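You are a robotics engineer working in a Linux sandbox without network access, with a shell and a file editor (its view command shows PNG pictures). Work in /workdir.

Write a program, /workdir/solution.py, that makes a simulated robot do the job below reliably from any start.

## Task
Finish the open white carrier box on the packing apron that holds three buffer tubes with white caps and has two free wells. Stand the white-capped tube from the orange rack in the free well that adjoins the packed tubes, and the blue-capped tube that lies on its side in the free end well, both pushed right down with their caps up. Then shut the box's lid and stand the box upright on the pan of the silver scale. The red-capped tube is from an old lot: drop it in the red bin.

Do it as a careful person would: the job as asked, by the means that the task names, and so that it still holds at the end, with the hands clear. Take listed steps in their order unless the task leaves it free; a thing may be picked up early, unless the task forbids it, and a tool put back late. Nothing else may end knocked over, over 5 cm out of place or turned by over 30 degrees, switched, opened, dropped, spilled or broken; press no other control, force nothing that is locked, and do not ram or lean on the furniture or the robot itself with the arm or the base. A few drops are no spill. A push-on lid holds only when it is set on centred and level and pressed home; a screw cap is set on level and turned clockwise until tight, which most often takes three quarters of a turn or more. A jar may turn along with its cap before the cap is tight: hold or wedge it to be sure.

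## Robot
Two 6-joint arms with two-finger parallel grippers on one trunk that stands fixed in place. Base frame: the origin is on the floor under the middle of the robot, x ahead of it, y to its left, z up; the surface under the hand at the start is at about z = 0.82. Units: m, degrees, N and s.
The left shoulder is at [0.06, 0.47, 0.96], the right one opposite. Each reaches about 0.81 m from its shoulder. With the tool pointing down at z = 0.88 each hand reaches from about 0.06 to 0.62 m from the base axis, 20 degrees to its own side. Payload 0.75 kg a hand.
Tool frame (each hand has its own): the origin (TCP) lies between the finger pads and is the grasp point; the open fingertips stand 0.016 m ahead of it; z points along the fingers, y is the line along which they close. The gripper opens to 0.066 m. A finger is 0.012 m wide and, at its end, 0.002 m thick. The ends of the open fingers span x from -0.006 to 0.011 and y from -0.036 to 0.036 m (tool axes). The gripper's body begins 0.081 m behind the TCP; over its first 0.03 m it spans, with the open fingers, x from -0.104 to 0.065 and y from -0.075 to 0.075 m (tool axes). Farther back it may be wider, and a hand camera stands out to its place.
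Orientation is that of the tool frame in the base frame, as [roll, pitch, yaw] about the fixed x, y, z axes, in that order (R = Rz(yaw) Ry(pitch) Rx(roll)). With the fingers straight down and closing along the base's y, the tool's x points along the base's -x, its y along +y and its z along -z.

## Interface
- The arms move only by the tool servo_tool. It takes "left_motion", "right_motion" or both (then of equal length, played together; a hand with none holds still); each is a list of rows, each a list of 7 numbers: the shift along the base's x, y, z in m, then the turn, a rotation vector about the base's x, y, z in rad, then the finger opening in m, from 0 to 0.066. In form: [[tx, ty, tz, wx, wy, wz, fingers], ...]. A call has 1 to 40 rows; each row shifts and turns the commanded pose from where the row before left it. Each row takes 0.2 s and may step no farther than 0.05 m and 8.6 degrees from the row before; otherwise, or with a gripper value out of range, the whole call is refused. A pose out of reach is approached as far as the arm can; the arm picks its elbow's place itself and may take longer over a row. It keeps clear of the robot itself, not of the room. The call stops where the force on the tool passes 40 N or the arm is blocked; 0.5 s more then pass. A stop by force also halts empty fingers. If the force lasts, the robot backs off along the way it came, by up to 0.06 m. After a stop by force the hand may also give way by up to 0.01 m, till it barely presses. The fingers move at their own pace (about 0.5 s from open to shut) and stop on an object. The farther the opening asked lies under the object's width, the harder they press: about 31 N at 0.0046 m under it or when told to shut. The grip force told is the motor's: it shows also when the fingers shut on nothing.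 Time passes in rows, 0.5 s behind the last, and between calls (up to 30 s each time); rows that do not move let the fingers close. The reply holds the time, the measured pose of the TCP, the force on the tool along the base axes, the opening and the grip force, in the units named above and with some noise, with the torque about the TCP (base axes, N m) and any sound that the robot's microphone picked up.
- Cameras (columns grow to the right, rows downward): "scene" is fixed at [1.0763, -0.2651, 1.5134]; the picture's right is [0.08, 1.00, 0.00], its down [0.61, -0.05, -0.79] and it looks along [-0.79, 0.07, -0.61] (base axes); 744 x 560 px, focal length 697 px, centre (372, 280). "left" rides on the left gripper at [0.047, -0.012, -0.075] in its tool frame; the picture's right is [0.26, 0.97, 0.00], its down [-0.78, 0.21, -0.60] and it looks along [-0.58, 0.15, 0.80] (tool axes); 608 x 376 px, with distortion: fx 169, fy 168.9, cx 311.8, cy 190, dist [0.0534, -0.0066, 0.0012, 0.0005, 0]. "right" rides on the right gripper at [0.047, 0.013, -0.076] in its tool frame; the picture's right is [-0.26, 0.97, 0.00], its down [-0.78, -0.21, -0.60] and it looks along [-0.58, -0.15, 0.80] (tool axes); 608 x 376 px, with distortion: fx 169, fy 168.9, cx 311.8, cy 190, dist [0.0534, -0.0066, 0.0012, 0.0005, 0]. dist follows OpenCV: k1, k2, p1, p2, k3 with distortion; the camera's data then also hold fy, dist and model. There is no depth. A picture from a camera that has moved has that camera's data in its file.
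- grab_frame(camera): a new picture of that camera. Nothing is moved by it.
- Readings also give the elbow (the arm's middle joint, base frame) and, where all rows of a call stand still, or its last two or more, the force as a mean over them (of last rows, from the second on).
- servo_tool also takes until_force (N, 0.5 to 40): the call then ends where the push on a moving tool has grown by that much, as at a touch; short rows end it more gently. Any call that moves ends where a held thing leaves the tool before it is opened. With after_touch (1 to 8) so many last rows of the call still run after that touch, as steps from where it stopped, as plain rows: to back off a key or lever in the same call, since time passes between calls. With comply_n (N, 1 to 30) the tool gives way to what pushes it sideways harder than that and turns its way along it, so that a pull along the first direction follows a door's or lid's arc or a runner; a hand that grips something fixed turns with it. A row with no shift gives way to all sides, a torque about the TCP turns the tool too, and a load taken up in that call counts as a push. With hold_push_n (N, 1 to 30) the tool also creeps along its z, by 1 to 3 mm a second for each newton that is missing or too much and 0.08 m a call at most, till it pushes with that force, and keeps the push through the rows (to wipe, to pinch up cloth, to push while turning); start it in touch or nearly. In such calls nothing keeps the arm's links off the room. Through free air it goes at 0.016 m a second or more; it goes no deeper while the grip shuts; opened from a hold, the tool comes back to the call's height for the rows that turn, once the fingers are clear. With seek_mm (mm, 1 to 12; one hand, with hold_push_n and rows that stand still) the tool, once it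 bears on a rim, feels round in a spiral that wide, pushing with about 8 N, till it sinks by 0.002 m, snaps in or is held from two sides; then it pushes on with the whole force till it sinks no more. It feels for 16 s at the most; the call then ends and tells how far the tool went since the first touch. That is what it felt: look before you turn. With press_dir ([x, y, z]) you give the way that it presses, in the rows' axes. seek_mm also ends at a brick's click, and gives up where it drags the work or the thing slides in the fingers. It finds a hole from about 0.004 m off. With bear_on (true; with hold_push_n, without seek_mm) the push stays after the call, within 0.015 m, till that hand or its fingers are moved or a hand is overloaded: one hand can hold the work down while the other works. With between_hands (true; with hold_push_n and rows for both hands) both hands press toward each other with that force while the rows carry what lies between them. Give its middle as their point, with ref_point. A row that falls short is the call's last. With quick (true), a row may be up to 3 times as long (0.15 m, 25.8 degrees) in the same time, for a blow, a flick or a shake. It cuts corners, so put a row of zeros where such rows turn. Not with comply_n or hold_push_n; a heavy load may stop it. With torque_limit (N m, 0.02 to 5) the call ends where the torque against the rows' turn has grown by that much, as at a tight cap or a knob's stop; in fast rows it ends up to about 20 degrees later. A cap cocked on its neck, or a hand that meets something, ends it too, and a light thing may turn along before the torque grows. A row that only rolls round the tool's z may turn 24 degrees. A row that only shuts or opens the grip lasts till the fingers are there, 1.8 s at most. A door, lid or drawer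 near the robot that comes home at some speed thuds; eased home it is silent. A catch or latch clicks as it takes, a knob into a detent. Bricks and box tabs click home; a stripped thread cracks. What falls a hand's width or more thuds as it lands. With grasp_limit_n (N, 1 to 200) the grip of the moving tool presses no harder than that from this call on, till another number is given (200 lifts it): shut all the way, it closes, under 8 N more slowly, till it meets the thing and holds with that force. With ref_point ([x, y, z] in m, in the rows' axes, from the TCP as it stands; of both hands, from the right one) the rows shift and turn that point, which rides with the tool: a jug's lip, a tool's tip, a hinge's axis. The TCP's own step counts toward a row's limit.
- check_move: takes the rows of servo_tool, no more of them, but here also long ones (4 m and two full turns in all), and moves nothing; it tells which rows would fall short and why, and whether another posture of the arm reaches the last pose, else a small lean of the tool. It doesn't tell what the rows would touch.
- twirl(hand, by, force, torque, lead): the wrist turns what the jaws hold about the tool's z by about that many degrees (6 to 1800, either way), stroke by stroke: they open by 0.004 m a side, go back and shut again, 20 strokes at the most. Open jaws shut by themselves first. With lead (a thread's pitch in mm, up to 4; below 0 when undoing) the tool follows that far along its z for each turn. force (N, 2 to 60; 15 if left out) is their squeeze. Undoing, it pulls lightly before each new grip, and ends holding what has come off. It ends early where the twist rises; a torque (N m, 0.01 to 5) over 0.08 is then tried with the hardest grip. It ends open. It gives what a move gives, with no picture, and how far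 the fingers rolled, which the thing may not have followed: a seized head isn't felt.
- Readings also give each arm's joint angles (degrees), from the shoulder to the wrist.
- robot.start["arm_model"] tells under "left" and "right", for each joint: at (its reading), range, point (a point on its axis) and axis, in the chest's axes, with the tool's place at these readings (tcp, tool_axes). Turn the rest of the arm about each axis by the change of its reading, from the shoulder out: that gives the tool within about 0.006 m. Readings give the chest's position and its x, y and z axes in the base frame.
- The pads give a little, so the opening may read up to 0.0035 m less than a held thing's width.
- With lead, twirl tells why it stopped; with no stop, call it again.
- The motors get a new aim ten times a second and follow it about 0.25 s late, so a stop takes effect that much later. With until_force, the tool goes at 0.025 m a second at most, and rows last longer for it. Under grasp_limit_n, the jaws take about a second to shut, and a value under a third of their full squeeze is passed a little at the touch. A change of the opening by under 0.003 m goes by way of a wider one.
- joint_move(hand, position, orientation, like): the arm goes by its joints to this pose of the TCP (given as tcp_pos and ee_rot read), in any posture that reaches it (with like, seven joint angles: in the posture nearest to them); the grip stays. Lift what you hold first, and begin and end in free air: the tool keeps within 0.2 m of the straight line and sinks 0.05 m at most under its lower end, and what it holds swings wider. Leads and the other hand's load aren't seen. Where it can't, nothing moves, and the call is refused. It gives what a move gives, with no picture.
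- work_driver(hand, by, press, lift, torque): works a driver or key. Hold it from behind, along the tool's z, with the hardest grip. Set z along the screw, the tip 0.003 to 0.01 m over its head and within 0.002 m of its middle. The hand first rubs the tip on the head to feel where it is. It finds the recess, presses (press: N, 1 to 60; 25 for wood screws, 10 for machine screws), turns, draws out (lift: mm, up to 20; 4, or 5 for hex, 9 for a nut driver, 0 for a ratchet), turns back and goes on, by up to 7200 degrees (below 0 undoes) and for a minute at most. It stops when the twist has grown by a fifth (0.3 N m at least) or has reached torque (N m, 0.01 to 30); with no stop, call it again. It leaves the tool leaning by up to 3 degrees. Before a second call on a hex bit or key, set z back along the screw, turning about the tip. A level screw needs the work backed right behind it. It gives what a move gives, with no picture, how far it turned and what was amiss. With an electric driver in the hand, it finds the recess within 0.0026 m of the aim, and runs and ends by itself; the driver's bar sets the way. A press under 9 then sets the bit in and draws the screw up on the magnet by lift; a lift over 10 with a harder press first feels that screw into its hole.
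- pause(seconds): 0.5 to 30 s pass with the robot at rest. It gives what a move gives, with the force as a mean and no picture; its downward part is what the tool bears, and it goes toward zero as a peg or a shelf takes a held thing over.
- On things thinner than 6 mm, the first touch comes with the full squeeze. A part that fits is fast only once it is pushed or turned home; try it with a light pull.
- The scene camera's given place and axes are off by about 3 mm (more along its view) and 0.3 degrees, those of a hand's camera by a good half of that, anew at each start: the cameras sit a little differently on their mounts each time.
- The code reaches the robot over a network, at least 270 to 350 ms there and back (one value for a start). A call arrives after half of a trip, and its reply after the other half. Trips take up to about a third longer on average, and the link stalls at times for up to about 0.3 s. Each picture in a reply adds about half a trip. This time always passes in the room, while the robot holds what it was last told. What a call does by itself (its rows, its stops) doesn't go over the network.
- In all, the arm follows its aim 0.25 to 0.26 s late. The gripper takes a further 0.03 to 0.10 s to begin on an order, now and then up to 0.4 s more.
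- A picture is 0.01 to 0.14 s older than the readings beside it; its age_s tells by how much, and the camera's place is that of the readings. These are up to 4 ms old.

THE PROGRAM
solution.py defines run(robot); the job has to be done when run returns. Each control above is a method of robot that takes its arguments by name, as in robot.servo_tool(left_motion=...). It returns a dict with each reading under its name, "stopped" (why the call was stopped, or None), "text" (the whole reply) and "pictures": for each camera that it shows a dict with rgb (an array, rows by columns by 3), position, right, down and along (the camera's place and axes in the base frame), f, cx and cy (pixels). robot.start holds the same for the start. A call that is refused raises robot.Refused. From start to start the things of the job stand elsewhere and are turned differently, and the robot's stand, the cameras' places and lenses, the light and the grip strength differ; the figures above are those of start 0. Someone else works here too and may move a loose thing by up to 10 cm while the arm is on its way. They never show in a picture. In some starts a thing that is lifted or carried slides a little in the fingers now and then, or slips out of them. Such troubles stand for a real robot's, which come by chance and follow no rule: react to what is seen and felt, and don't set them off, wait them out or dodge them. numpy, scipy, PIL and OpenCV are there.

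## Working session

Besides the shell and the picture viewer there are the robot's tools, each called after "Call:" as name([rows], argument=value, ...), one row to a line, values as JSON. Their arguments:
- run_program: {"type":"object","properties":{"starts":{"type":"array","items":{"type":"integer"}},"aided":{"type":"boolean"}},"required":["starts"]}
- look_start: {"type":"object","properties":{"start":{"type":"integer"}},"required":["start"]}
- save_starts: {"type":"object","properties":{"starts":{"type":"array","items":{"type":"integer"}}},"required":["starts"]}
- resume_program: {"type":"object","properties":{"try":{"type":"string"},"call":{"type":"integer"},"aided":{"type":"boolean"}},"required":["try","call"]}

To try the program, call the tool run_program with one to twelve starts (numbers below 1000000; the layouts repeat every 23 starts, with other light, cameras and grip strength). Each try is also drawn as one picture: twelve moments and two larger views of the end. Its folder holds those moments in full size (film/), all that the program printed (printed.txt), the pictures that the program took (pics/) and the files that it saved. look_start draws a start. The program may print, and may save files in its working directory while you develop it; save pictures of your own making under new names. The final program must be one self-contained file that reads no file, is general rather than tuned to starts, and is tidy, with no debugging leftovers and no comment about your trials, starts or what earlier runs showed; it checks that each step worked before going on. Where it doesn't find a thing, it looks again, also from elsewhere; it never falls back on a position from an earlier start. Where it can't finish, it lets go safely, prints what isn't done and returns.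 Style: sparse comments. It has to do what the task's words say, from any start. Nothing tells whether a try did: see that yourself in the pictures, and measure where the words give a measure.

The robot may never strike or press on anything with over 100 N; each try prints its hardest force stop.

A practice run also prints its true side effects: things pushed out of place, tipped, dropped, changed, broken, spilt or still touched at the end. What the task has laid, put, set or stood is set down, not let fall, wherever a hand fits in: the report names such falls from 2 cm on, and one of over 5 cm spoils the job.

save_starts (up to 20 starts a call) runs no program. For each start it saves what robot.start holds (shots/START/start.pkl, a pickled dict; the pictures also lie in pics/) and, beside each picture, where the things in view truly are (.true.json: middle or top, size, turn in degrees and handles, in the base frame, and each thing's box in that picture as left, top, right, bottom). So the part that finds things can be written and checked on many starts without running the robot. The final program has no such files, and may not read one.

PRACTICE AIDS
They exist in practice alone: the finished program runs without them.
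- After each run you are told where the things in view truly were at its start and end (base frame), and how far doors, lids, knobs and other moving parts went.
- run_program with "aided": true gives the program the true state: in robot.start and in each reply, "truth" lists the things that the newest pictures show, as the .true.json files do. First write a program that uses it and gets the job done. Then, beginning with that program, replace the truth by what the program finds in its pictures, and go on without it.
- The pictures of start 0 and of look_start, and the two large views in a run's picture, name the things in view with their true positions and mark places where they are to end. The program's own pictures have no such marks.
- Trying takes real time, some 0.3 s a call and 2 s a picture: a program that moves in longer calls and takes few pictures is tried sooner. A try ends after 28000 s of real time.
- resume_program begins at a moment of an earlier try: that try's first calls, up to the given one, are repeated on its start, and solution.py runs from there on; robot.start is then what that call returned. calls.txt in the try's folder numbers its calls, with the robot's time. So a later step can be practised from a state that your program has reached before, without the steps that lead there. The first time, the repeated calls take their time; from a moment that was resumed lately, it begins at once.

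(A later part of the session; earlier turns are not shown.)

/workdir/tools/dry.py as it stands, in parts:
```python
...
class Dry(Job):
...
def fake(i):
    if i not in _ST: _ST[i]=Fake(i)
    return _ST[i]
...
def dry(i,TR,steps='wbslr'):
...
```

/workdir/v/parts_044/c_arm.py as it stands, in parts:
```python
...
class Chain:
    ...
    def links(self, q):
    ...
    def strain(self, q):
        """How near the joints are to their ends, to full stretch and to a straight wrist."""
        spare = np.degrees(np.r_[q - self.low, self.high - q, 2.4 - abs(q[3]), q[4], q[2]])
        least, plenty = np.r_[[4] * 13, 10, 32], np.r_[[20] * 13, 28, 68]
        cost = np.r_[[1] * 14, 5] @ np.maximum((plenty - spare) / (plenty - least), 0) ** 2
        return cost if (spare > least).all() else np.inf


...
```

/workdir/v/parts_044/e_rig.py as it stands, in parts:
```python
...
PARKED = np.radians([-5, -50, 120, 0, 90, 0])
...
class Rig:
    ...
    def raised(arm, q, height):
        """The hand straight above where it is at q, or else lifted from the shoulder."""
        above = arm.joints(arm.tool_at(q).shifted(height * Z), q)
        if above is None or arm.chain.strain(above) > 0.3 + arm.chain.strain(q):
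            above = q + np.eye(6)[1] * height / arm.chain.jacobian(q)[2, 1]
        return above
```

```bash
cd /workdir && cat > t18.py <<'EOF'
exec(open('/workdir/tools/dry.py').read().split("if __name__=='__main__'")[0])
job=Dry(fake(132)); arm=job.arms['right']
def radial(arm,q):
    _,axes,pts=arm.chain.links(q); return (pts[4]-pts[0])@np.cross(axes[1],axes[0])
for h in (0,.02,.04,.065,.1,.15,.22):
    q=job.raised(arm,PARKED,h); print(h,np.degrees(q).round(),'wrist ahead of the base axis %.3f'%radial(arm,q),'strain %.2f'%arm.chain.strain(q))
print(arm.chain.points,arm.chain.axes,np.degrees(arm.chain.at))
EOF
python t18.py; echo; grep -ah "route" runs/03[2-9]*/notes.txt runs/04*/notes.txt | awk '{print $3, ($4<0?"neg":"ok")}' | sort | uniq -c; grep -a "route . 0.\(15\|22\)" runs/03*/notes.txt runs/04*/notes.txt | head -20; grep -n "ROUTE" -B6 -A12 parts/e_rig.py
```

```text
0 [ -5. -50. 120.   0.  90.   0.] wrist ahead of the base axis 0.090 strain 0.00
0.02 [ -5. -49. 115.   0.  93.   0.] wrist ahead of the base axis 0.090 strain 0.00
0.04 [ -5. -47. 111.   0.  96.   0.] wrist ahead of the base axis 0.090 strain 0.00
0.065 [ -5. -45. 105.   0. 100.   0.] wrist ahead of the base axis 0.090 strain 0.00
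0.1 [ -5. -41.  95.   0. 106.   0.] wrist ahead of the base axis 0.090 strain 0.00
0.15 [ -5. -35.  80.   0. 115.   0.] wrist ahead of the base axis 0.090 strain 0.30
0.22 [  -5. -129.  120.    0.   90.    0.] wrist ahead of the base axis -0.319 strain inf
[[ 0.06   -0.47    0.9119]
 [ 0.06   -0.47    0.96  ]
 [ 0.1213 -0.3974  1.2507]
 [ 0.2459 -0.2499  1.3028]
 [ 0.3082 -0.1762  1.3289]
 [ 0.3074 -0.177   1.2242]] [[ 0.      0.      1.    ]
 [-0.764   0.6453  0.    ]
 [-0.764   0.6453  0.    ]
 [ 0.623   0.7376  0.2606]
 [-0.7642  0.645   0.0012]
 [-0.0079 -0.0076 -0.9999]] [ 49.81   6.86  68.03   0.07 105.73  49.8 ]

    664 0 ok
    227 0.02 ok
     49 0.04 ok
     46 0.065 ok
     11 0.1 ok
     10 0.15 ok
      1 0.22 neg
      1 0.22 ok
runs/032_start100/notes.txt:    route r 0.22 -0.000 [0.036 0.095]
runs/032_start101/notes.txt:    route r 0.15 0.004 [0.006 0.006]
runs/032_start102/notes.txt:    route r 0.15 0.004 [0.003 0.006]
runs/032_start103/notes.txt:    route r 0.15 0.004 [0.001 0.006]
runs/032_start104/notes.txt:    route r 0.15 0.004 [0.004 0.006]
runs/032_start106/notes.txt:    route r 0.15 0.004 [0.006 0.008]
runs/032_start106/notes.txt:    route r 0.22 -0.011 [0.033 0.095]
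runs/032_start107/notes.txt:    route r 0.15 0.004 [0.005 0.007]
runs/032_start108/notes.txt:    route r 0.15 0.004 [0.003 0.006]
runs/036_start120/notes.txt:    route r 0.15 0.007 [0.002 0.032]
runs/037_start120/notes.txt:    route r 0.15 0.007 [0.005 0.032]
runs/038_start120/notes.txt:    route r 0.15 0.007 [0.004 0.032]
173-            gone = np.cumsum(np.linalg.norm(np.diff(places, axis=0), axis=1))
174-            wanted = np.minimum(np.minimum(ends[0] + 0.25 * gone, ends[1] + 0.25 * (gone[-1] - gone)) - 0.004, clear)
175-            spare = min(min(self.room(arm, q, distance, tips)) - w for q, w in zip(path, wanted))
176-            best = max(best, (spare, path), key=lambda pair: pair[0])
177-            if spare > 0:
178-                break
179:        ROUTE(arm, lift, best[0], ends)
180-        if best[0] < -0.75 * clear:
181-            raise Unreachable(f"no clear way for the {arm.side} arm")
182-        return best[1]
183-
184-    @staticmethod
185-    def raised(arm, q, height):
186-        """The hand straight above where it is at q, or else lifted from the shoulder."""
187-        above = arm.joints(arm.tool_at(q).shifted(height * Z), q)
188-        if above is None or arm.chain.strain(above) > 0.3 + arm.chain.strain(q):
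189-            above = q + np.eye(6)[1] * height / arm.chain.jacobian(q)[2, 1]
190-        return above
```

```bash
cd /workdir && cat parts/e_rig.py
```

```text
# ---------------------------------------------------------------- the robot among the things

SIDES = ("left", "right")
PARKED = np.radians([-5, -50, 120, 0, 90, 0])
NEAR_SIDE, HEADROOM = 0.51, 0.1  # beyond the near side stand fixtures that are not all known
CAPS = {WHITE_TUBE: None, BLUE_TUBE: BLUE, RED_TUBE: RED}
BLOCKS = {BOX: [((-BOX_X, -BOX_Y, 0), (BOX_X, BOX_Y, BOX_TOP))],
          "lid": [((0.016, -BOX_Y, 0.056), (0.023, BOX_Y, 0.072)), ((0.0125, -BOX_Y, 0.072), (0.02, BOX_Y, 0.076))],
          SPARE: [((-0.022, -0.067, -0.006), (0.022, 0.067, 0)), ((-0.023, -0.047, 0), (0.023, 0.047, 0.076))],
          RACK: [((-RACK_X, -RACK_Y, 0), (RACK_X, RACK_Y, RACK_TOP))],
          SCALE: [((-SCALE_X, -SCALE_Y, 0), (SCALE_X, SCALE_Y, SCALE_TOP))],
          BIN: [((-0.052, -0.072, 0), (0.052, 0.072, 0.07))],
          **{tube: [((-CAP_R, -CAP_R, TIP[2]), (CAP_R, CAP_R, CAP / 2))] for tube in CAPS}}


def cheapest(options, what, most=12):
    cost, *choice = min(options, key=lambda option: option[0], default=(np.inf,))
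    PLAN(what, cost, choice)
    if not cost < most:
        raise Unreachable(f"no way to {what}")
    return choice


class Rig:
    def __init__(self, robot):
        self.robot, self.state, self.world, self.lid = robot, robot.start, World(), 120.0
        self.arms = {side: Arm(self, side) for side in SIDES}
        self.world.put("scene camera", View(robot.start["pictures"]["scene"]).pose, spread([0.003, 0.003, 0.005], 0.3))

    def other(self, arm):
        return self.arms[SIDES[arm.side == "left"]]

    def free_arms(self):
        return [arm for arm in self.arms.values() if not arm.load]

    def look(self, source, picture=None):
        view = View(picture or self.robot.grab_frame(camera=source)["pictures"][source])
        if source in self.arms:
            self.world.loosen(source, np.full(6, 0.015))
        view.camera = source + " camera"
        view.pose, view.unmasked = self.world.pose(view.camera), view.free.copy()
        for arm in self.arms.values():
            parts = [arm.tool @ finger_corners(arm.width, side) for side in (-1, 1)]
            if arm.side != source:
                joints, thick = arm.chain.links(arm.q)[2], 0.04 * np.vstack([np.eye(3), -np.eye(3)])
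                parts += [arm.tool @ part for part in HAND_PARTS]
                parts += [np.vstack([joints[a] + thick, joints[b] + thick]) for a, b in ((1, 2), (2, 4))]
            for points in parts:
                points = points[(view.pose.inv @ points)[:, 2] > 0.01]
                if len(points) > 2:
                    cover(view.free, view.project(points), 0, 2)
        return view

    def match(self, view, name, shape, loose=0.0, noise=(0.25 * MM, 0.4), begin=None):
        """Fits a thing's shape in a view, as far as the world and a further covariance let it move."""
        view.pose = self.world.pose(view.camera)
        prior, H = self.world.pose(name), self.world.between(name, view.camera)[1]
        cov = H @ self.world.cov @ H.T + spread(*noise) + loose
        if begin:
            found = fit(shape, [view], prior, cov, begin, (3, 2, 1.5, 1.5))
        else:
            rows = in_picture(view, prior, shape(prior.inv @ view.pose.p))[0][::5]
            J = pixel_jacobian(view, prior, rows[:, :3]).reshape(-1, 6)
            play = np.sqrt((J @ cov * J).sum() / max(len(rows), 1))
            tries, keep = int(np.clip(150 * play ** 2, 400, 20000)), 2 + int(min(play, 8) / 2)
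            found = search(shape, [view], prior, cov, tries, keep)
        found.loose, found.revision = loose, (H, cov, found.pose.minus(prior), found.cov)
        return found

    def observe(self, view, name, shape, least, wider=(), **options):
        """Lets the world learn from a view of a thing, which may have moved by one of the wider covariances.

        Gives the fit's merit beyond the least that is accepted, or 0."""
        found = self.match(view, name, shape, **options)
        for loose in wider:
            if found.merit < least + 0.2:
                moved = self.match(view, name, shape, loose, **options)
                found = moved if moved.merit > found.merit + 0.025 else found
        TRACE(self, view, name, shape, found, least)
        if found.merit > least:
            self.world.blur(name, found.loose)
            self.world.revise(*found.revision)
        return max(found.merit - least, 0)

    def calibrate(self, arm, view):
        view.free, masked = view.unmasked, view.free
        self.observe(view, arm.side, finger_shape(arm.width), 0.55, noise=(0.4 * MM, 0.05))
        view.free, view._slopes = masked, {}

    def body(self, arm, q):
        """Points on the hand and the arm behind the fingers, with their radii."""
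        joints = arm.chain.links(q)[2]
        limbs = np.vstack([np.linspace(joints[1], joints[2], 6), np.linspace(joints[2], joints[4], 9)])
        return np.vstack([arm.tool_at(q) @ HAND_BODY, limbs]), np.r_[np.zeros(len(HAND_BODY)), np.full(15, 0.045)]

    def surroundings(self, arm, skip=(), others=(), depth=np.inf):
        """A function that gives the distance of points from the bench, the things and the other arm's postures."""
        blocks = [(self.world.pose(name).inv, *np.array(block)) for name in THINGS
                  if self.world.knows(name) and name not in skip and name != arm.load
                  for block in BLOCKS[name] + BLOCKS["lid"] * (name == BOX and self.lid > 45)]
        other, trees = self.other(arm), []
        for q in others:
            points, radii = self.body(other, q)
            tree = cKDTree(np.vstack([points, other.tool_at(q) @ self.tips(other)]))
            trees.append((tree, np.pad(radii, (0, tree.n - len(radii)))))

        def distance(points, bench=BENCH):
            gaps = [points[:, 2] - bench, np.hypot(*points[:, :2].T) - 0.05, depth - points[:, 0]]
            for tree, radii in trees:
                apart, nearest = tree.query(points)
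                gaps.append(apart - radii[nearest] - 0.012)
            for inverse, low, high in blocks:
                d = np.abs(inverse @ points - (low + high) / 2) - (high - low) / 2
                gaps.append(np.linalg.norm(np.maximum(d, 0), axis=1) + np.minimum(d.max(1), 0))
            return np.min(gaps, 0)

        return distance

    def tips(self, arm, width=None):
        """Points on the fingers and on what they hold, in the tool's frame."""
        held = [self.world.value[arm.load] @ block_points(*BLOCKS[arm.load][0])] if arm.load else []
        return np.vstack([finger_points(arm.width if width is None else width), *held])

    def room(self, arm, q, distance, tips, bench=BENCH):
        """Clearance of the hand's body and of its tips."""
        points, radii = self.body(arm, q)
        return (distance(points) - radii).min(), distance(arm.tool_at(q) @ tips, bench).min()

    def cost(self, arm, goal, distance, tips, gap, approach=None):
        """How awkward a pose is, with the fingers wanted a gap away from everything but the bench.

        The pose that it is approached from, given as a shift, must be in reach too."""
        q = arm.joints(goal)
        if q is None or (approach is not None and arm.joints(goal.shifted(approach)) is None):
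            return np.inf
        body, tip = self.room(arm, q, distance, tips, 0.0)
        return arm.chain.strain(q) + np.exp((0.012 - body) / 0.008) + np.exp((gap - tip) / 0.002)

    def park(self, arm):
        if np.abs(arm.q - PARKED).max() > 0.1:
            self.travel(arm, PARKED)

    def park_both(self):
        for arm in sorted(self.arms.values(), key=lambda arm: -arm.tool.p[2]):
            self.park(arm)

    def travel(self, arm, goal, opening=None, clear=0.04):
        """Goes to a pose or to joint angles, and back again if it is stopped on the way."""
        goal = arm.joints(goal) if isinstance(goal, Pose) else goal
        if goal is None:
            raise Unreachable(f"the {arm.side} arm does not reach")
        path = [arm.q] + self.route(arm, goal, opening, clear)
        if not arm.follow(path[1:], opening):
            arm.grip(arm.opening)  # shows whether a load has slipped out here
            reached = np.argmin([norm(q - arm.q) for q in path])
            arm.follow(path[max(reached - 1, 0)::-1])
            raise Failed(f"the {arm.side} arm was stopped on its way")

    def route(self, arm, goal, opening, clear):
        """The lowest way to joint angles that keeps clear of everything."""
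        distance, tips = self.surroundings(arm, others=[self.other(arm).q]), self.tips(arm, opening)
        ends = [min(self.room(arm, q, distance, tips)) for q in (arm.q, goal)]
        best, least = (-np.inf, None), []
        for points in (arm.tool @ tips, arm.tool_at(goal) @ tips):
            least.append((BENCH + HEADROOM - points[:, 2].min()) * (points[:, 0].max() > NEAR_SIDE))
        for lift in (0, 0.02, 0.04, 0.065, 0.1, 0.15, 0.22):
            over = [self.raised(arm, q, max(lift, height)) for q, height in zip((arm.q, goal), least)]
            legs = zip([arm.q, *over], [*over, goal])
            path = [q for a, b in legs if np.abs(a - b).max() > 1e-4 for q in arm.sweep(a, b)] or [goal]
            places = np.array([arm.chain.forward(q).p for q in [arm.q] + path])
            gone = np.cumsum(np.linalg.norm(np.diff(places, axis=0), axis=1))
            wanted = np.minimum(np.minimum(ends[0] + 0.25 * gone, ends[1] + 0.25 * (gone[-1] - gone)) - 0.004, clear)
            spare = min(min(self.room(arm, q, distance, tips)) - w for q, w in zip(path, wanted))
            best = max(best, (spare, path), key=lambda pair: pair[0])
            if spare > 0:
                break
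        ROUTE(arm, lift, best[0], ends)
        if best[0] < -0.75 * clear:
            raise Unreachable(f"no clear way for the {arm.side} arm")
        return best[1]

    @staticmethod
    def raised(arm, q, height):
        """The hand straight above where it is at q, or else lifted from the shoulder."""
        above = arm.joints(arm.tool_at(q).shifted(height * Z), q)
        if above is None or arm.chain.strain(above) > 0.3 + arm.chain.strain(q):
            above = q + np.eye(6)[1] * height / arm.chain.jacobian(q)[2, 1]
        return above
```

```bash
cd /workdir && cat parts/c_arm.py
```

```text
# ---------------------------------------------------------------- arms

JOINTS = [0, 1, 3, 4, 5, 6]
OPEN = 0.066


class Chain:
    """Forward and inverse kinematics of one arm."""

    def __init__(self, start, side):
        model, chest = start["arm_model"][side], np.array(start["chest position"])
        self.at = np.radians(model["at"])[JOINTS]
        self.low, self.high = np.radians(model["range"])[JOINTS].T
        self.points = np.array(model["point"])[JOINTS] + chest
        self.axes = unit(np.array(model["axis"])[JOINTS])
        self.tool = Pose(model["tcp"] + chest, Rotation.from_matrix(np.array(model["tool_axes"]).T).as_matrix())
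        self.shoulder, self.wrist = self.points[1], self.tool.inv @ self.points[4]
        self.stretch = norm(self.points[2] - self.shoulder) + norm(self.points[4] - self.points[2])

    def links(self, q):
        R, t, axes, points = np.eye(3), np.zeros(3), [], []
        for axis, point, change in zip(self.axes, self.points, q - self.at):
            axes.append(R @ axis)
            points.append(R @ point + t)
            step = turn(axis * change)
            R, t = R @ step, t + R @ (point - step @ point)
        return Pose(t, R) @ self.tool, np.array(axes), np.array(points)

    def jacobian(self, q):
        now, axes, points = self.links(q)
        return np.vstack([np.cross(axes, now.p - points).T, axes.T])

    def forward(self, q):
        return self.links(q)[0]

    def inverse(self, goal, q, steps=40):
        """Joint angles near q for a pose, or None."""
        for _ in range(steps):
            now, axes, points = self.links(q)
            miss = np.r_[goal.p - now.p, 0.3 * rotvec(goal.R @ now.R.T)]
            if norm(miss) < 2e-6:
                return q
            J = np.vstack([np.cross(axes, now.p - points).T, 0.3 * axes.T])
            d = np.linalg.solve(J.T @ J + (1e-7 + 0.02 * miss @ miss) * np.eye(6), J.T @ miss)
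            q = q + d * min(1.0, 0.5 / np.abs(d).max())
        return q if norm(miss) < 2e-4 else None

    def solve(self, goal):
        """Joint angles for a pose with the elbow up and the wrist unflipped, or None."""
        wrist = goal @ self.wrist - self.shoulder
        if not 0.2 < norm(wrist) < self.stretch:
            return None
        q = np.radians([0, 25, 70, 0, 60, 0])
        q[0] = self.at[0] + np.radians(wrap(heading(wrist) - heading(self.points[4] - self.shoulder)))
        twist = self.forward(q).R.T @ goal.R
        q[5] = np.arctan2(twist[1, 0] - twist[0, 1], twist[0, 0] + twist[1, 1])
        q = self.inverse(goal, q)
        if q is None:
            return None
        if np.sin(q[4]) < 0:
            q = q * (1, 1, 1, 1, -1, 1) + (0, 0, 0, np.pi, 0, np.pi)
        q = np.radians(wrap(np.degrees(q)))
        return q if self.strain(q) < np.inf else None

    def strain(self, q):
        """How near the joints are to their ends, to full stretch and to a straight wrist."""
        spare = np.degrees(np.r_[q - self.low, self.high - q, 2.4 - abs(q[3]), q[4], q[2]])
        least, plenty = np.r_[[4] * 13, 10, 32], np.r_[[20] * 13, 28, 68]
        cost = np.r_[[1] * 14, 5] @ np.maximum((plenty - spare) / (plenty - least), 0) ** 2
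        return cost if (spare > least).all() else np.inf


class Play:
    """Learns by how much each joint's command must lead it: friction, sag and a drifting rest.

    The last six states are the error in the commanded pose that the program keeps track of."""

    def __init__(self):
        self.state = np.radians(np.r_[0.2, 1.05, 0.45, 0.22, 0.22, 0.25, 0, 2.4, 0.8, 2, 1.5, 0, np.zeros(12)])
        doubt = np.r_[0.08, 0.25, 0.15, 0.1, 0.1, 0.12, 0, 0.8, 0.8, 1.5, 1.5, 0, [0.1] * 6, [0] * 6]
        self.cov = np.diag(np.radians(doubt) ** 2)
        self.doubt_command(0.01, 1.5)

    def doubt_command(self, shift, degrees):
        self.cov[18:, :] = self.cov[:, 18:] = 0
        self.cov[18:, 18:] = spread(shift, degrees)

    def lead(self, J, way):
        return self.state[:6] * way + self.state[6:12] * J[2] + self.state[12:18]

    def learn(self, J, R, lag, way, travel):
        self.cov[12:18, 12:18] += np.diag(np.radians(0.02 + 0.004 * np.degrees(travel) * np.ones(6)) ** 2)
        inverse = J.T @ np.linalg.inv(J @ J.T + 1e-5 * np.eye(6))
        H = np.hstack([np.diag(way), np.diag(J[2]), np.eye(6), inverse[:, :3], inverse[:, 3:] @ R])
        noise = np.diag(np.where(way == 0, self.state[:6], 0) ** 2 + np.radians(0.05) ** 2)
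        noise = noise + inverse @ spread(0.5 * MM, 0.14) @ inverse.T
        gain = self.cov @ H.T @ np.linalg.inv(H @ self.cov @ H.T + noise)
        self.state += gain @ (lag - self.lead(J, way))
        self.cov -= gain @ H @ self.cov
        self.state[:6] = np.maximum(self.state[:6], np.radians(0.03))
        error, self.state[18:] = self.state[18:].copy(), 0
        return error


class Arm:
    """Goals are true poses of the tool; joint angles are always those that the motors read."""

    def __init__(self, rig, side):
        self.rig, self.world, self.side, self.camera = rig, rig.world, side, side + " camera"
        self.chain, self.play, self.opening = Chain(rig.state, side), Play(), OPEN
        self.q = np.radians(self.value("joint angles"))[JOINTS]
        self.world.add_arm(self)
        self.sense()
        self.mount = self.chain.forward(self.q).inv @ View(rig.state["pictures"][side]).pose
        self.world.put(self.camera, self.mount, spread([0.0012, 0.0012, 0.0018], 0.2), side)
        self.command = self.chain.forward(self.q)
        self.learn(self.q, np.zeros(6), 0.0)

    def value(self, name):
        return np.array(self.rig.state[f"{self.side}_{name}"])

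    @property
    def tool(self):
        return self.world.pose(self.side)

    @property
    def width(self):
        return float(self.value("grip_width"))

    @property
    def load(self):
        return next((name for name in THINGS if self.world.parent.get(name) == self.side), None)

    def sense(self):
        """Takes the joint angles from the last reply, refined by the finer reading of the tool's place."""
        coarse = np.radians(self.value("joint angles"))[JOINTS]
        J, miss = self.chain.jacobian(coarse)[:3], self.value("tcp_pos") - self.chain.forward(coarse).p
        q = coarse + J.T @ np.linalg.solve(J @ J.T + 1e-3 * np.eye(3), miss)
        self.world.loosen(self.side, q - self.q)
        self.q = q

    def tool_at(self, q):
        return self.chain.forward(q + self.world.offsets(self.side, q)) @ self.world.value[self.side]

    def joints(self, goal, near=None):
        def offsets(q):
            return self.world.offsets(self.side, q)

        goal = goal @ self.world.value[self.side].inv
        q = self.chain.solve(goal) if near is None else self.chain.inverse(goal, near + offsets(near))
        return None if q is None else q - offsets(q - offsets(q))

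    def send(self, poses, opening=None, **options):
        if opening is not None:
            self.opening = float(np.clip(opening, 0.0, OPEN))
        rows = []
        for pose in poses:
            d, w = pose.p - self.command.p, rotvec(pose.R @ self.command.R.T)
            n = int(max(norm(d) / 0.049, np.degrees(norm(w)) / 8.4)) + 1
            rows += [[*map(float, np.r_[d, w] / n), self.opening]] * n
            self.command = pose
        for i in range(0, len(rows), 40):
            self.rig.state = self.rig.robot.servo_tool(**{f"{self.side}_motion": rows[i:i + 40]}, **options)
            for arm in self.rig.arms.values():
                arm.sense()
            if self.rig.state["stopped"]:
                STOP(self)
                self.command = self.chain.forward(self.q)
                self.play.doubt_command(0.4 * MM, 0.1)
                break
        if self.load and self.opening == 0 and self.width < 0.005:
            raise Lost(self.release(spread(0.03, 20)))
        return not self.rig.state["stopped"]

    def release(self, cov):
        """Notes that the hand no longer holds its load."""
        name = self.load
        self.world.attach(name, None, cov)
        return name

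    def learn(self, aim, way, travel):
        error = self.play.learn(self.chain.jacobian(self.q), self.command.R, aim - self.q, way, travel)
        self.command = Pose(self.command.p - error[:3], self.command.R @ turn(-error[3:]))

    def follow(self, path, opening=None, free=True, **options):
        """Runs through joint angles, each command leading by the joint's play; at the end it lets the joints rest."""
        start = before = self.q
        aims, way = [], np.zeros(6)
        for q in path:
            J = self.chain.jacobian(q)
            moving = np.abs(q - before) > np.radians(0.025)
            way = np.where(moving, np.sign(q - before), way)
            if not aims:
                aims.append(before + self.play.lead(J, 0.7 * way))
            aims.append(q + self.play.lead(J, way))
            before = np.where(moving, q, before)
        aim = aims[-1]
        aims += [aim] * 2 + [q + self.play.lead(J, 0.15 * way)] * free
        done = self.send([self.chain.forward(q) for q in aims], opening, **options)
        if done and free:
            went = self.q - start
            moved, urged = np.abs(went) > np.radians(0.12), (path[-1] - start) * way > np.radians(0.2)
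            sure = np.where(moved, (np.sign(went) == way) | (np.abs(went) > 0.05), urged)
            self.learn(np.where(sure, aim, aims[-1]), np.where(sure, way, 0), np.abs(went).max())
        return done

    def line(self, goal, step=0.02, begin=None):
        """Joint angles along the straight way to a pose, or None."""
        q = self.q if begin is None else begin
        begin, path = self.tool_at(q), []
        d = goal.minus(begin)
        n = int(max(norm(d[:3]) / step, np.degrees(norm(d[3:])) / 6)) + 1
        for i in range(1, n + 1):
            q = self.joints(begin.toward(goal, i / n), q)
            if q is None or (q < self.chain.low).any() or (q > self.chain.high).any():
                return None
            path.append(q)
        return path

    def sweep(self, begin, goal):
        """Joint angles along the straight way in joint space."""
        poses = [self.chain.forward(begin + (goal - begin) * s) for s in np.linspace(0, 1, 9)]
        steps = np.array([b.minus(a) for a, b in zip(poses, poses[1:])])
        n = int(8 * max(np.linalg.norm(steps[:, :3], axis=1).max() / 0.03,
                        np.degrees(np.linalg.norm(steps[:, 3:], axis=1).max()) / 7.5,
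                        np.degrees(np.abs(goal - begin).max()) / 80)) + 1
        return [begin + (goal - begin) * i / n for i in range(1, n + 1)]

    def move(self, goal, step=0.02, **options):
        path = self.line(goal, step)
        if path is None:
            raise Unreachable(f"the {self.side} arm does not reach")
        return self.follow(path, **options)

    def settle(self, goal, within, point):
        """Moves until a point of the tool is where the goal has it, within so much along each base axis."""
        for _ in range(4):
            MISS(self, self.tool @ point - goal @ point)
            if (np.abs(self.tool @ point - goal @ point) < within).all():
                break
            self.move(goal, 0.008)

    def grip(self, opening, **options):
        self.send([self.command] * 3, opening, **options)
        return self.width
```

```bash
cd /workdir && cat parts/g_job.py
```

```text
# ---------------------------------------------------------------- the job

GRIP, FINGERTIP, WAIST = np.array([3.3, 0, 11]) * MM, np.array([3.3, 0, 16]) * MM, -0.018 * Z
WELLS = {WHITE_TUBE: -PITCH * Y, BLUE_TUBE: -2 * PITCH * Y}
BESIDE = -0.025 * X  # from its well to where a held tube shows clear of the packed caps
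SLIP = spread([0.002, 0.3 * MM, 0.002], [1.5, 6, 0.01])
REGRASP = 5  # the cost of having to set a thing down and take it anew
NUDGED = [standing(0.003, 3)]
# A slanted tube dips a side of its tip into the well and slides home: the tip's offset along the well's diagonal
# and its height over the mouth (mm), and the share of the slant that is left.
ENTRY = [(0.6, -1.5, 1), (-1.6, -3, 0.7), (-0.3, -5, 0)]
# Folding the lid with the fingers astride the box: the front fingertip's x and z in the box's frame (mm),
# the hand's tilt over the box (degrees), the opening (mm), and the steps taken to get there.
FOLD = [(-8.5, 47.5, 0, 25, 0), (-8.5, 46, 32, 25, 3), (-15.5, 49, 32, 25, 1), (-21.5, 49, 32, 25, 1),
        (-21.5, 34, 32, 25, 2)]


class Job(Scout):
    def holder(self, name):
        return next((arm for arm in self.arms.values() if arm.load == name), None)

    def check_on(self, arm, name, least=0.36, wider=NUDGED):
        """Looks at a thing with a hand's camera; it must be where it was, or else the rack that it stands in."""
        view = self.survey(arm.side, name)
        if not self.see(view, name, least, wider):
            if self.world.parent[name] != RACK:
                raise Lost(name)
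            if not self.see(view, RACK, 0.33):
                raise Lost(RACK)

    def confirm(self, name, views, least):
        """A larger thing must be where it was, in one of the views that should show it well."""
        views = [view for view in views if self.in_sight(view, name, 0.5)]
        if not any([self.see(view, name, least, [standing(0.005, 3)]) for view in views]):
            raise Lost(name)

    # ------------------------------------------------------------ picking a tube up

    def grasps(self, name):
        """Ways to take a tube: a cost, the lean from its axis if by the cap, the tool's axes, the point gripped."""
        axis = self.world.pose(name).R[:, 2]
        if axis[2] > 0.7:
            return [(0, lean, aligning(Z, axis) @ tool_axes(head, lean), 0 * Z)
                    for lean, head in product((35, 45, 55), range(-180, 180, 10))]
        by_cap = [(0, lean, tool_axes(heading(-axis), 90 - lean, 180), 0 * Z) for lean in (62, 66, 70, 76, 83)]
        by_waist = [((lean / 40) ** 2 + (skew / 15) ** 2, None, tool_axes(heading(axis) + skew, lean, roll), WAIST)
                    for skew, lean, roll in product((0, 20, -20, 38, -38), range(-45, 46, 15), (0, 180))]
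        return by_waist + by_cap * (name in WELLS)

    def onward_cost(self, arm, name, lean):
        """How awkward it will be to deliver a tube that is taken with this lean."""
        if name == RED_TUBE:
            ways = self.ways_to_bin(arm)
        else:
            ways = self.ways_in(arm, name, Pose(GRIP, tool_axes(0, lean).T)) if lean else []
        return min([REGRASP] + [way[0] for way in ways])

    def plan_pick(self, name):
        tube, options = self.world.pose(name), []
        for arm in self.free_arms():
            distance, onward = self.surroundings(arm, [name]), {}
            for (cost, lean, R, point), (opening, cramped) in product(self.grasps(name), ((0.028, 0), (0.02, 1))):
                goal, back = holding(R, tube @ point, GRIP), unit(Z - R[:, 2])
                cost += cramped + self.cost(arm, goal, distance, finger_points(opening), 0.004, 0.06 * back)
                if cost < np.inf:
                    if lean not in onward:
                        onward[lean] = self.onward_cost(arm, name, lean)
                    options.append((cost + onward[lean], arm, R, point, back, opening))
        return cheapest(options, f"take the {name}", 30)

    def pick(self, name):
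        arm, R, point, back, opening = self.plan_pick(name)
        self.park(self.other(arm))
        planned = self.world.pose(name)
        lying = planned.R[2, 2] < 0.7

        def at(way):
            tube = self.world.pose(name)
            turned = about(Z, lying * (heading(tube.R[:, 2]) - heading(planned.R[:, 2])))
            return holding(turned @ R, tube @ point + way * back, GRIP)

        self.travel(arm, at(0.06), 0.045)
        self.check_on(arm, name, 0.22, [level_spread(planned, [0.003, 0.003, 0.2 * MM], [0.2, 0.2, 5])] * int(lying))
        for way in (0.025, 0.009):
            arm.move(at(way), 0.01, opening=opening)
            self.check_on(arm, name, 0.22, ())
        arm.settle(at(0.004 * lying), 1.1 * MM, GRIP)
        if lying:
            arm.move(at(-0.0015), 0.003, free=False)
        if not 0.006 < arm.grip(0, grasp_limit_n=200) < 0.016:
            arm.grip(opening)
            arm.move(at(0.05), 0.01)
            raise Lost(name)
        held = self.world.between(name, arm.side)[0]
        note('gripped', arm.width, fmt(held.p))
        pinched = Pose(held.p * (1, 0, 1), aligning(held.R[:, 2], held.R[:, 2] * (1, 0, 1)) @ held.R)
        pinched.R = np.c_[np.cross(Y, pinched.R[:, 2]), Y, pinched.R[:, 2]]
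        self.world.put(name, pinched, spread([0.001, 0.3 * MM, 0.001], [1, 2.5, 0.01]), arm.side)
        arm.move(arm.tool.shifted((0.025 if lying else 0.035) * Z), 0.007)
        self.see(self.survey(arm.side), name, 0.3, [SLIP])
        note('held', fmt(self.world.value[name].p), angle(self.world.value[name].R[:, 2], -Z))
        return arm

    # ------------------------------------------------------------ standing it in its well

    def over_well(self, name, held, head, height, aside=0.0, slant=0.0):
        """The tool's pose that has the held tube's tip at a height over its well, the cap a little off the lid."""
        R = tool_axes(head, angle(held.R[:, 2], -Z))
        R = aligning(R @ held.R[:, 2], (-0.05 - 0.08 * slant, -0.11 * slant, 1)) @ R
        return self.world.pose(BOX) @ holding(R, WELLS[name] + aside + height * Z, held @ TIP)

    @staticmethod
    def below_cap(held):
        """How much lower than by its cap a tube is held."""
        return max(-(held.inv @ GRIP)[2] - 0.001, 0)

    def ways_in(self, arm, name, held):
        if self.below_cap(held) > 0.008:
            return []
        distance, tips = self.surroundings(arm, [name]), finger_points(0.016)

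        def cost(head):
            places = (0.031, 0 * Z, 0), (0.031, 0 * Z, 1), (0.062, BESIDE, 1)
            return max(self.cost(arm, self.over_well(name, held, head, *place), distance, tips, 0) for place in places)

        return [(cost(head) + (head / 70) ** 2, head) for head in range(-60, 61, 10)]

    def post_watcher(self, arm, postures, target, across):
        """Puts the hand's camera where it sees the target from the side of the other hand's heading."""
        distance = self.surroundings(arm, others=postures, depth=max(NEAR_SIDE, target[0] + 0.08))
        tips, options = finger_points(OPEN), []
        for swing, dip in product((-120, -100, -80, -60, 60, 80, 100, 120), (25, 37, 50)):
            if abs(wrap(across + swing - self.world.pose(BOX).yaw)) < 102:
                for roll, far in product((180, 135, -135, 90, -90, 0), (0.125, 0.16, 0.2, 0.26)):
                    goal = self.eyeing(arm, target, far, across + swing, dip, roll)
                    cost = ((abs(swing) - 90) / 50) ** 2 + ((dip - 45) / 25) ** 2 + 10 * (far - 0.125)
                    options.append((cost + self.cost(arm, goal, distance, tips, 0.015), goal, swing, dip, roll, far))
        self.travel(arm, cheapest(options, "watch the box")[0], OPEN)
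        self.survey(arm.side)

    def track(self, name, sources, slip=0.01):
        """Looks at the box and the held tube; gives the tip's place over its well, and which views show the tube."""
        self.world.blur(BOX, standing(0.3 * MM, 0.3))
        self.world.blur(name, slip * SLIP)
        views = [self.look(source) for source in sources]
        if not any(self.see_together(views, BOX, NUDGED[0])):
            arm, height = self.holder(name), (self.world.pose(name) @ TIP)[2] - BENCH
            arm.move(arm.tool.shifted((HEADROOM - height) * Z), 0.008)
            raise Lost(BOX)
        seen = self.see_together(views, name, 4 * SLIP, 0.08) if slip > 0.1 else [self.see(v, name) for v in views]
        tube = self.world.between(name, BOX)[0]
        note('tip', fmt(tube @ TIP - WELLS[name]), np.degrees(tube.R[:2, 2]).round(1), 'held', fmt(self.world.value[name].p), TRUTH(self, '', self.world.pose(name) @ (-0.019 * Z)), STATE(self))
        return tube @ TIP - WELLS[name], seen

    def insert(self, arm, name):
        head, = cheapest(self.ways_in(arm, name, self.world.value[name]), f"put the {name} in", 20)
        watcher, diagonal = self.other(arm), (X + Y) * MM

        def at(height, aside=0 * Z, slant=1.0):
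            return self.over_well(name, self.world.value[name], head, height, aside, slant)

        self.park(watcher)
        self.travel(arm, at(0.09, BESIDE), clear=0.025)
        self.track(name, [arm.side])
        arm.move(at(0.068, BESIDE), 0.008)
        self.track(name, [arm.side])
        box, sources = self.world.pose(BOX), [arm.side, "scene"]
        with suppress(Unreachable):
            postures = [q for q in (arm.q, arm.joints(at(0.062)), arm.joints(at(0.024, slant=0))) if q is not None]
            self.post_watcher(watcher, postures, box @ (WELLS[name] + 0.052 * Z), box.yaw + head)
            sources = [watcher.side, arm.side]
        for attempt in range(12):
            offset = about(Z, 137 * attempt - 49) @ X * 0.5 * MM * np.sqrt(max(attempt - 1, 0))
            aim = offset + ENTRY[0][0] * diagonal
            arm.move(at(0.062, BESIDE), 0.008)
            seen = self.track(name, sources, 0.3)[1]
            if not (seen[0] or (any(seen) and attempt > 1)):
                continue
            for height in (0.06, 0.046):
                arm.move(at(height, aim), 0.006)
                self.track(name, sources, 0.02)
            arm.move(at(0.041, aim), 0.005)
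            for _ in range(3):
                arm.settle(at(WELL_MOUTH + 0.0045, aim), np.array([0.4, 0.4, 1.2]) * MM, self.world.value[name] @ TIP)
                if np.abs(self.track(name, sources)[0] - aim)[:2].max() < 0.55 * MM:
                    break
            for aside, height, slant in ENTRY:
                arm.move(at(WELL_MOUTH + height * MM, offset + aside * diagonal, slant), 0.0015, free=False)
            if self.track(name, sources)[0][2] < WELL_MOUTH - 0.0015:
                arm.move(at(0.019 + self.below_cap(self.world.value[name]), slant=0), 0.003)
                if (self.world.between(name, BOX)[0] @ TIP)[2] < WELL_MOUTH - 0.004:
                    break
            arm.move(at(0.062), 0.008)
        else:
            raise Failed(f"the {name} does not go into its well")
        note('IN after', attempt + 1)
        arm.grip(0.0165)
        self.assume_in_well(name)
        arm.move(arm.tool.shifted(0.03 * Z - 0.025 * about(Z, box.yaw + head) @ X), 0.008)

    def assume_in_well(self, name):
        self.world.put(name, Pose(WELLS[name] + WELL_FLOOR * Z - TIP), spread([0.4 * MM, 0.4 * MM, 0.001], 1), BOX)

    def view_box(self, steep):
        box = self.world.pose(BOX)
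        view = self.peer(box @ (0.045 * Z), 0.15, BOX, NEAR_SIDE + 0.02, steep=steep, facing=box.yaw)
        if not self.see(view, BOX, 0.35, NUDGED):
            raise Lost(BOX)
        return view

    def seated(self, name):
        """Whether a tube's cap shows in its well, level with the others."""
        view = self.view_box(60)
        top = ring(CAP / 2 * Z, 6.2 * MM, -1, 24, channel=CAPS[name] or GREY)
        found = self.match(view, name, lambda eye: top, spread([0, 0, 0.003], 0))
        tint = view.contrast(found.pose @ (CAP / 2 * Z)[None], 0.012, BLUE, rank=6)[0]
        proud = found.pose.minus(self.world.pose(name))[2]
        note('SEATED', '%.2f tint %.2f proud %.1f' % (found.merit, tint, proud / MM), TRUTH(self, '', self.world.pose(name) @ (-0.019 * Z)), STATE(self))
        return proud < 0.005 and (tint > 0.12 if CAPS[name] else found.merit > 0.35 and tint < 0.3)

    def pack(self, name):
        self.need(BOX, name)
        if self.world.parent[name] != BOX:
            self.insert(self.holder(name) or self.pick(name), name)
        if not self.seated(name):
            self.press(*self.lid_hand(), WELLS[name] + 0.046 * Z, 0.09)
            if not self.seated(name):
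                raise Lost(name)
        self.packed += 1
        self.world.forget(name)

    # ------------------------------------------------------------ shutting the lid

    def astride(self, R, x, z, tilt, opening):
        tilted = about(Y, -tilt)
        middle = np.array([x, 0, z]) + tilted @ X * opening / 2
        return self.world.pose(BOX) @ holding(tilted @ R, middle * MM, FINGERTIP)

    def lid_hand(self):
        """The arm, and its tool's axes in the box's frame, that best gets astride the box."""
        options = []
        for arm in self.free_arms():
            distance, tips = self.surroundings(arm, [BOX, *WELLS]), finger_points(FOLD[0][3] * MM)
            for head, lean in product((90, -90), (0, 12, -12, 24)):
                R = tool_axes(head, lean)
                ends = [self.astride(R, *key[:4]) for key in (FOLD[0], FOLD[-1])]
                cost = sum(self.cost(arm, goal, distance, tips, 0.003) for goal in ends)
                options.append((cost + (lean / 40) ** 2, arm, R))
        arm, R = cheapest(options, "get at the lid", 20)
        self.park(self.other(arm))
        return arm, R

    def fold(self, arm, R):
        """One finger braces the box's front while the other brings the lid over and tucks it in."""
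        self.travel(arm, self.astride(R, -23, 100, 0, 66), OPEN)
        self.check_on(arm, BOX)
        arm.move(self.astride(R, -23, 75, 0, 66))
        self.check_on(arm, BOX)
        arm.move(self.astride(R, -20, 43, 0, 58), 0.008, opening=0.058)
        self.see(self.look(arm.side), BOX, wider=NUDGED)
        arm.move(self.astride(R, -18, 47.5, 0, 44), 0.002, opening=0.044)
        arm.settle(self.astride(R, -18, 47.5, 0, 44), 1.2 * MM, FINGERTIP)
        for opening in (39, 34, 29.5, 25):
            arm.grip(opening * MM)
            FOLDING(self, arm, np.array([4 - opening / 2, 47.5, 0, opening]))
        for before, after in zip(FOLD, FOLD[1:]):
            for key in np.linspace(before[:4], after[:4], after[4] + 1)[1:]:
                arm.move(self.astride(R, *key), 0.002, opening=key[3] * MM)
                FOLDING(self, arm, key)
        note('folded', self.state.get('heard'))
        arm.move(self.astride(R, -21.5, 58, 32, 25), 0.005)
        arm.move(self.astride(R, -21.5, 76, 0, 50), 0.01, opening=0.05)
        view, pushed = self.look(arm.side), standing(0.007, 5)
        self.gauge_lid(view, (0, 70, 110, 145), pushed)
        if not self.see(view, BOX, 0.3, [pushed]):
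            raise Lost(BOX)

    def press(self, arm, R, point, start):
        """Pushes the shut fingertips down from a height to a point in the box's frame."""
        def at(height):
            return self.world.pose(BOX) @ holding(R, point * (1, 1, 0) + height * Z, FINGERTIP)

        self.travel(arm, at(start + 0.015), 0.04, 0.02)
        self.check_on(arm, BOX, 0.3)
        arm.move(at(start + 0.004), 0.005, opening=0.0)
        arm.settle(at(start), 0.001, FINGERTIP)
        arm.move(at(point[2]), 0.002, free=False)
        note('pressed', fmt(self.world.between(arm.side, BOX)[0] @ FINGERTIP), arm.value('ft_force'))
        arm.move(at(start + 0.022), 0.008)

    def gauge_lid(self, view, angles, loose=0.0):
        """Takes the lid to stand at that one of the angles which suits a view best."""
        merits = [self.match(view, BOX, box_shape(min(self.packed, 4), lid), loose).merit for lid in angles]
        note('LID', np.round(merits, 2), STATE(self))
        self.lid = angles[np.argmax(merits)]

    def shut(self):
        self.need(BOX)
        for _ in range(4):
            arm, R = self.lid_hand()
            if self.lid > 45:
                self.fold(arm, R)
            if self.lid <= 45:
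                self.press(arm, R, np.array([-4.5, 0, 46]) * MM, 0.058)
                self.gauge_lid(self.view_box(30), (0, 12, 120))
                if self.lid == 0:
                    return
        raise Failed("the lid does not stay shut")

    # ------------------------------------------------------------ standing the box on the scale

    def on_pan(self, held, yaw, height):
        return self.world.pose(SCALE) @ flat(*(PAN + height * Z), yaw) @ held.inv

    def ways_to_pan(self, arm, held):
        distance, tips = self.surroundings(arm, [BOX]), finger_points(0.04)
        return [(self.cost(arm, self.on_pan(held, yaw, 0), distance, tips, 0.003) + (wrap(2 * yaw) / 80) ** 2, yaw)
                for yaw in (0, 10, -10, 20, -20, 180, 170, -170)]

    def lift_box(self):
        box, options = self.world.pose(BOX), []
        for arm in self.free_arms():
            distance = self.surroundings(arm, [BOX])
            for head, lean, roll in product((90, -90), (0, 15, 25, 35, 45), (0, 180)):
                grasp = holding(tool_axes(head, lean, roll), 0.032 * Z, GRIP)
                back = unit(0.4 * Z - grasp.R[:, 2])
                cost = self.cost(arm, box @ grasp, distance, finger_points(0.04), 0.003, box.R @ back * 0.075)
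                if cost < np.inf:
                    onward = min(REGRASP, min(self.ways_to_pan(arm, grasp.inv))[0])
                    options.append((cost + onward + (lean / 60) ** 2, arm, grasp, back))
        arm, grasp, back = cheapest(options, "carry the box", 20)
        self.park(self.other(arm))
        self.travel(arm, self.world.pose(BOX) @ grasp.shifted(0.075 * back), 0.05)
        self.check_on(arm, BOX, 0.3)
        arm.move(self.world.pose(BOX) @ grasp.shifted(0.04 * back), 0.01, opening=0.04)
        self.check_on(arm, BOX, 0.3)
        arm.move(self.world.pose(BOX) @ grasp, 0.006)
        arm.settle(self.world.pose(BOX) @ grasp, 0.001, GRIP)
        arm.grip(0, grasp_limit_n=20)
        if not 0.016 < arm.grip(0) < 0.026:
            arm.grip(0.05)
            arm.move(arm.tool.shifted(0.06 * Z), 0.01)
            raise Lost(BOX)
        self.world.attach(BOX, arm.side, spread(0.5 * MM, 1))
        arm.move(arm.tool.shifted(0.012 * Z), 0.004)
        return arm

    def put_on_pan(self, arm):
        yaw, = cheapest(self.ways_to_pan(arm, self.world.value[BOX]), "reach the scale", 20)
        self.travel(arm, self.on_pan(self.world.value[BOX], yaw, 0.012), clear=0.012)
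        views = [self.look(arm.side), self.look("scene")]
        self.confirm(SCALE, views, 0.33)
        self.see(views[0], BOX, 0.4, [spread(0.002, 4)])
        note('over', STATE(self), self.world.pose(BOX).p)
        for height in (0.004, -0.003):
            arm.move(self.on_pan(self.world.value[BOX], yaw, height), 0.002, free=height > 0)
        arm.grip(0.04)
        self.world.put(BOX, flat(*PAN, yaw), standing(0.002, 2), SCALE)
        arm.move(arm.tool.shifted(0.065 * Z), 0.008)

    def weigh(self):
        self.need(SCALE, BOX)
        if self.world.parent[BOX] != SCALE:
            arm = self.holder(BOX) or self.lift_box()
            self.put_on_pan(arm)
            if self.see(self.look(arm.side), BOX, 0.4, NUDGED):
                note('WEIGHED', STATE(self), self.world.pose(BOX).p)
                return
        view = self.peer(self.world.pose(BOX) @ (0.03 * Z), 0.17, BOX, steep=55)
        if not self.see(view, BOX, 0.33, [standing(0.006, 6)]):
            raise Lost(BOX)

    # ------------------------------------------------------------ dropping the old tube

    def ways_to_bin(self, arm):
        distance, tips, options = self.surroundings(arm, [BIN, RED_TUBE]), finger_points(0.03), []
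        for head, lean, roll in product((90, -90), (0, 15), (0, 180)):
            goal = self.world.pose(BIN) @ holding(tool_axes(head, lean, roll), 0.035 * Z, GRIP)
            awkward = lean / 50 + abs(goal.yaw % 360 - 180) / 360
            options.append((self.cost(arm, goal, distance, tips, 0.003, 0.065 * Z) + awkward, goal))
        return options

    def put_in_bin(self, arm):
        goal, = cheapest(self.ways_to_bin(arm), "reach the bin", 20)
        self.travel(arm, goal.shifted(0.065 * Z), clear=0.025)
        self.confirm(BIN, [self.look(arm.side), self.look("scene")], 0.33)
        arm.move(cheapest(self.ways_to_bin(arm), "reach the bin", 20)[0], 0.01)
        arm.grip(0.03)
        self.world.put(RED_TUBE, Pose(0.01 * Z, LYING.R), spread(0.02, 20), BIN)
        arm.move(arm.tool.shifted(0.09 * Z), 0.015)

    def discard(self):
        self.need(BIN, RED_TUBE)
        if self.world.parent[RED_TUBE] != BIN:
            arm = self.holder(RED_TUBE) or self.pick(RED_TUBE)
            self.put_in_bin(arm)
            if self.in_bin(self.look(arm.side)):
                return
        if not self.in_bin(self.peer(self.world.pose(BIN).p, 0.24)):
            raise Lost(RED_TUBE)

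    def in_bin(self, view):
        """Whether something pale of a tube's size lies on the bin's red floor."""
        self.confirm(BIN, [view], 0.25)
        view.pose = self.world.pose(view.camera)
        at = view.project(self.world.pose(BIN) @ block_points((-0.038, -0.052, 0.008), (0.038, 0.057, 0.0081), 0.002))
        redness = sample(view.channels[RED], at)
        pale = (view.sees(at) & (redness < 0.3 * np.median(redness))).sum()
        note('IN BIN', pale, len(at), view.sees(at).mean(), np.median(redness))
        return pale > 50

    # ------------------------------------------------------------ keeping at it

    def set_down(self, arm):
        """Puts what a hand holds on a free spot that both arms reach."""
        name, held, options = arm.load, self.world.value[arm.load], []
        distance, tips = self.surroundings(arm, depth=NEAR_SIDE), self.tips(arm, arm.width + 0.016)
        for x, y, yaw, flip in product((0.29, 0.35, 0.41), np.arange(-4, 5) * 0.05, range(0, 360, 45), (0, 180)):
            pose = flat(x, y, 0, yaw) @ SIGNS[name].rest @ Pose(R=about(Z, flip))
            goal = pose @ held.inv
            if goal.R[2, 2] < -0.4 and distance(goal @ tips, 0.0).min() > 0.025:
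                awkward = 2 + 2 * pose.R[0] @ (-X if name == BOX else Z) + (y / 0.08) ** 2 + abs(x - 0.36) / 0.1
                options.append((self.cost(arm, goal, distance, tips, 0.025, 0.025 * Z) + awkward, goal, pose))
        goal, pose = cheapest(options, f"set the {name} down", 30)
        self.travel(arm, goal.shifted(0.025 * Z), clear=0.02)
        arm.move(goal, 0.003)
        arm.grip(arm.width + 0.016)
        self.world.put(name, pose, level_spread(pose, [0.004, 0.004, 0.3 * MM], [0.2, 0.2, 5]))
        arm.move(goal.shifted(0.065 * Z), 0.008)

    def free_hands(self):
        for arm in self.arms.values():
            if arm.load:
                self.set_down(arm)

    def achieve(self, step, *args):
        """Does a step; what is lost on the way is looked for anew, and after other trouble it is taken up afresh."""
        for tries_left in range(6, -1, -1):
            try:
                return step(*args)
            except Failed as trouble:
                note('TROUBLE', repr(trouble), self.robot.n)
                if isinstance(trouble, Lost):
                    self.mislaid(trouble.name)
                else:
                    self.free_hands()
                if not tries_left or isinstance(trouble, Missing):
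                    raise

    def mislaid(self, name):
        """A tube that was lost right over its well may have dropped into it."""
        loose = name in WELLS and self.world.parent[name] is None and self.world.knows(BOX)
        if loose and norm((self.world.between(name, BOX)[0] @ TIP - WELLS[name])[:2]) < 0.01:
            self.assume_in_well(name)
        else:
            self.lose(name)


def run(robot):
    job, troubles = Job(RECORD(robot)), (Failed, robot.Refused, np.linalg.LinAlgError)
    carrier_steps = [("stand the white-capped tube in its well", job.pack, WHITE_TUBE),
                     ("stand the blue-capped tube in its well", job.pack, BLUE_TUBE),
                     ("shut the lid", job.shut), ("stand the box on the scale", job.weigh)]
    with suppress(*troubles):
        job.look_round()
    for steps in (carrier_steps, [("drop the red-capped tube in the bin", job.discard)]):
        try:
            while steps:
                note('STEP', steps[0][0], job.robot.n, job.state['time_s'])
                job.achieve(*steps[0][1:])
                steps.pop(0)
        except troubles as trouble:
            note('FAILED', trouble)
            print(f"Not done ({trouble}): {', '.join(step[0] for step in steps)}.")
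            with suppress(*troubles):
                job.free_hands()
    with suppress(*troubles):
        job.park_both()
```

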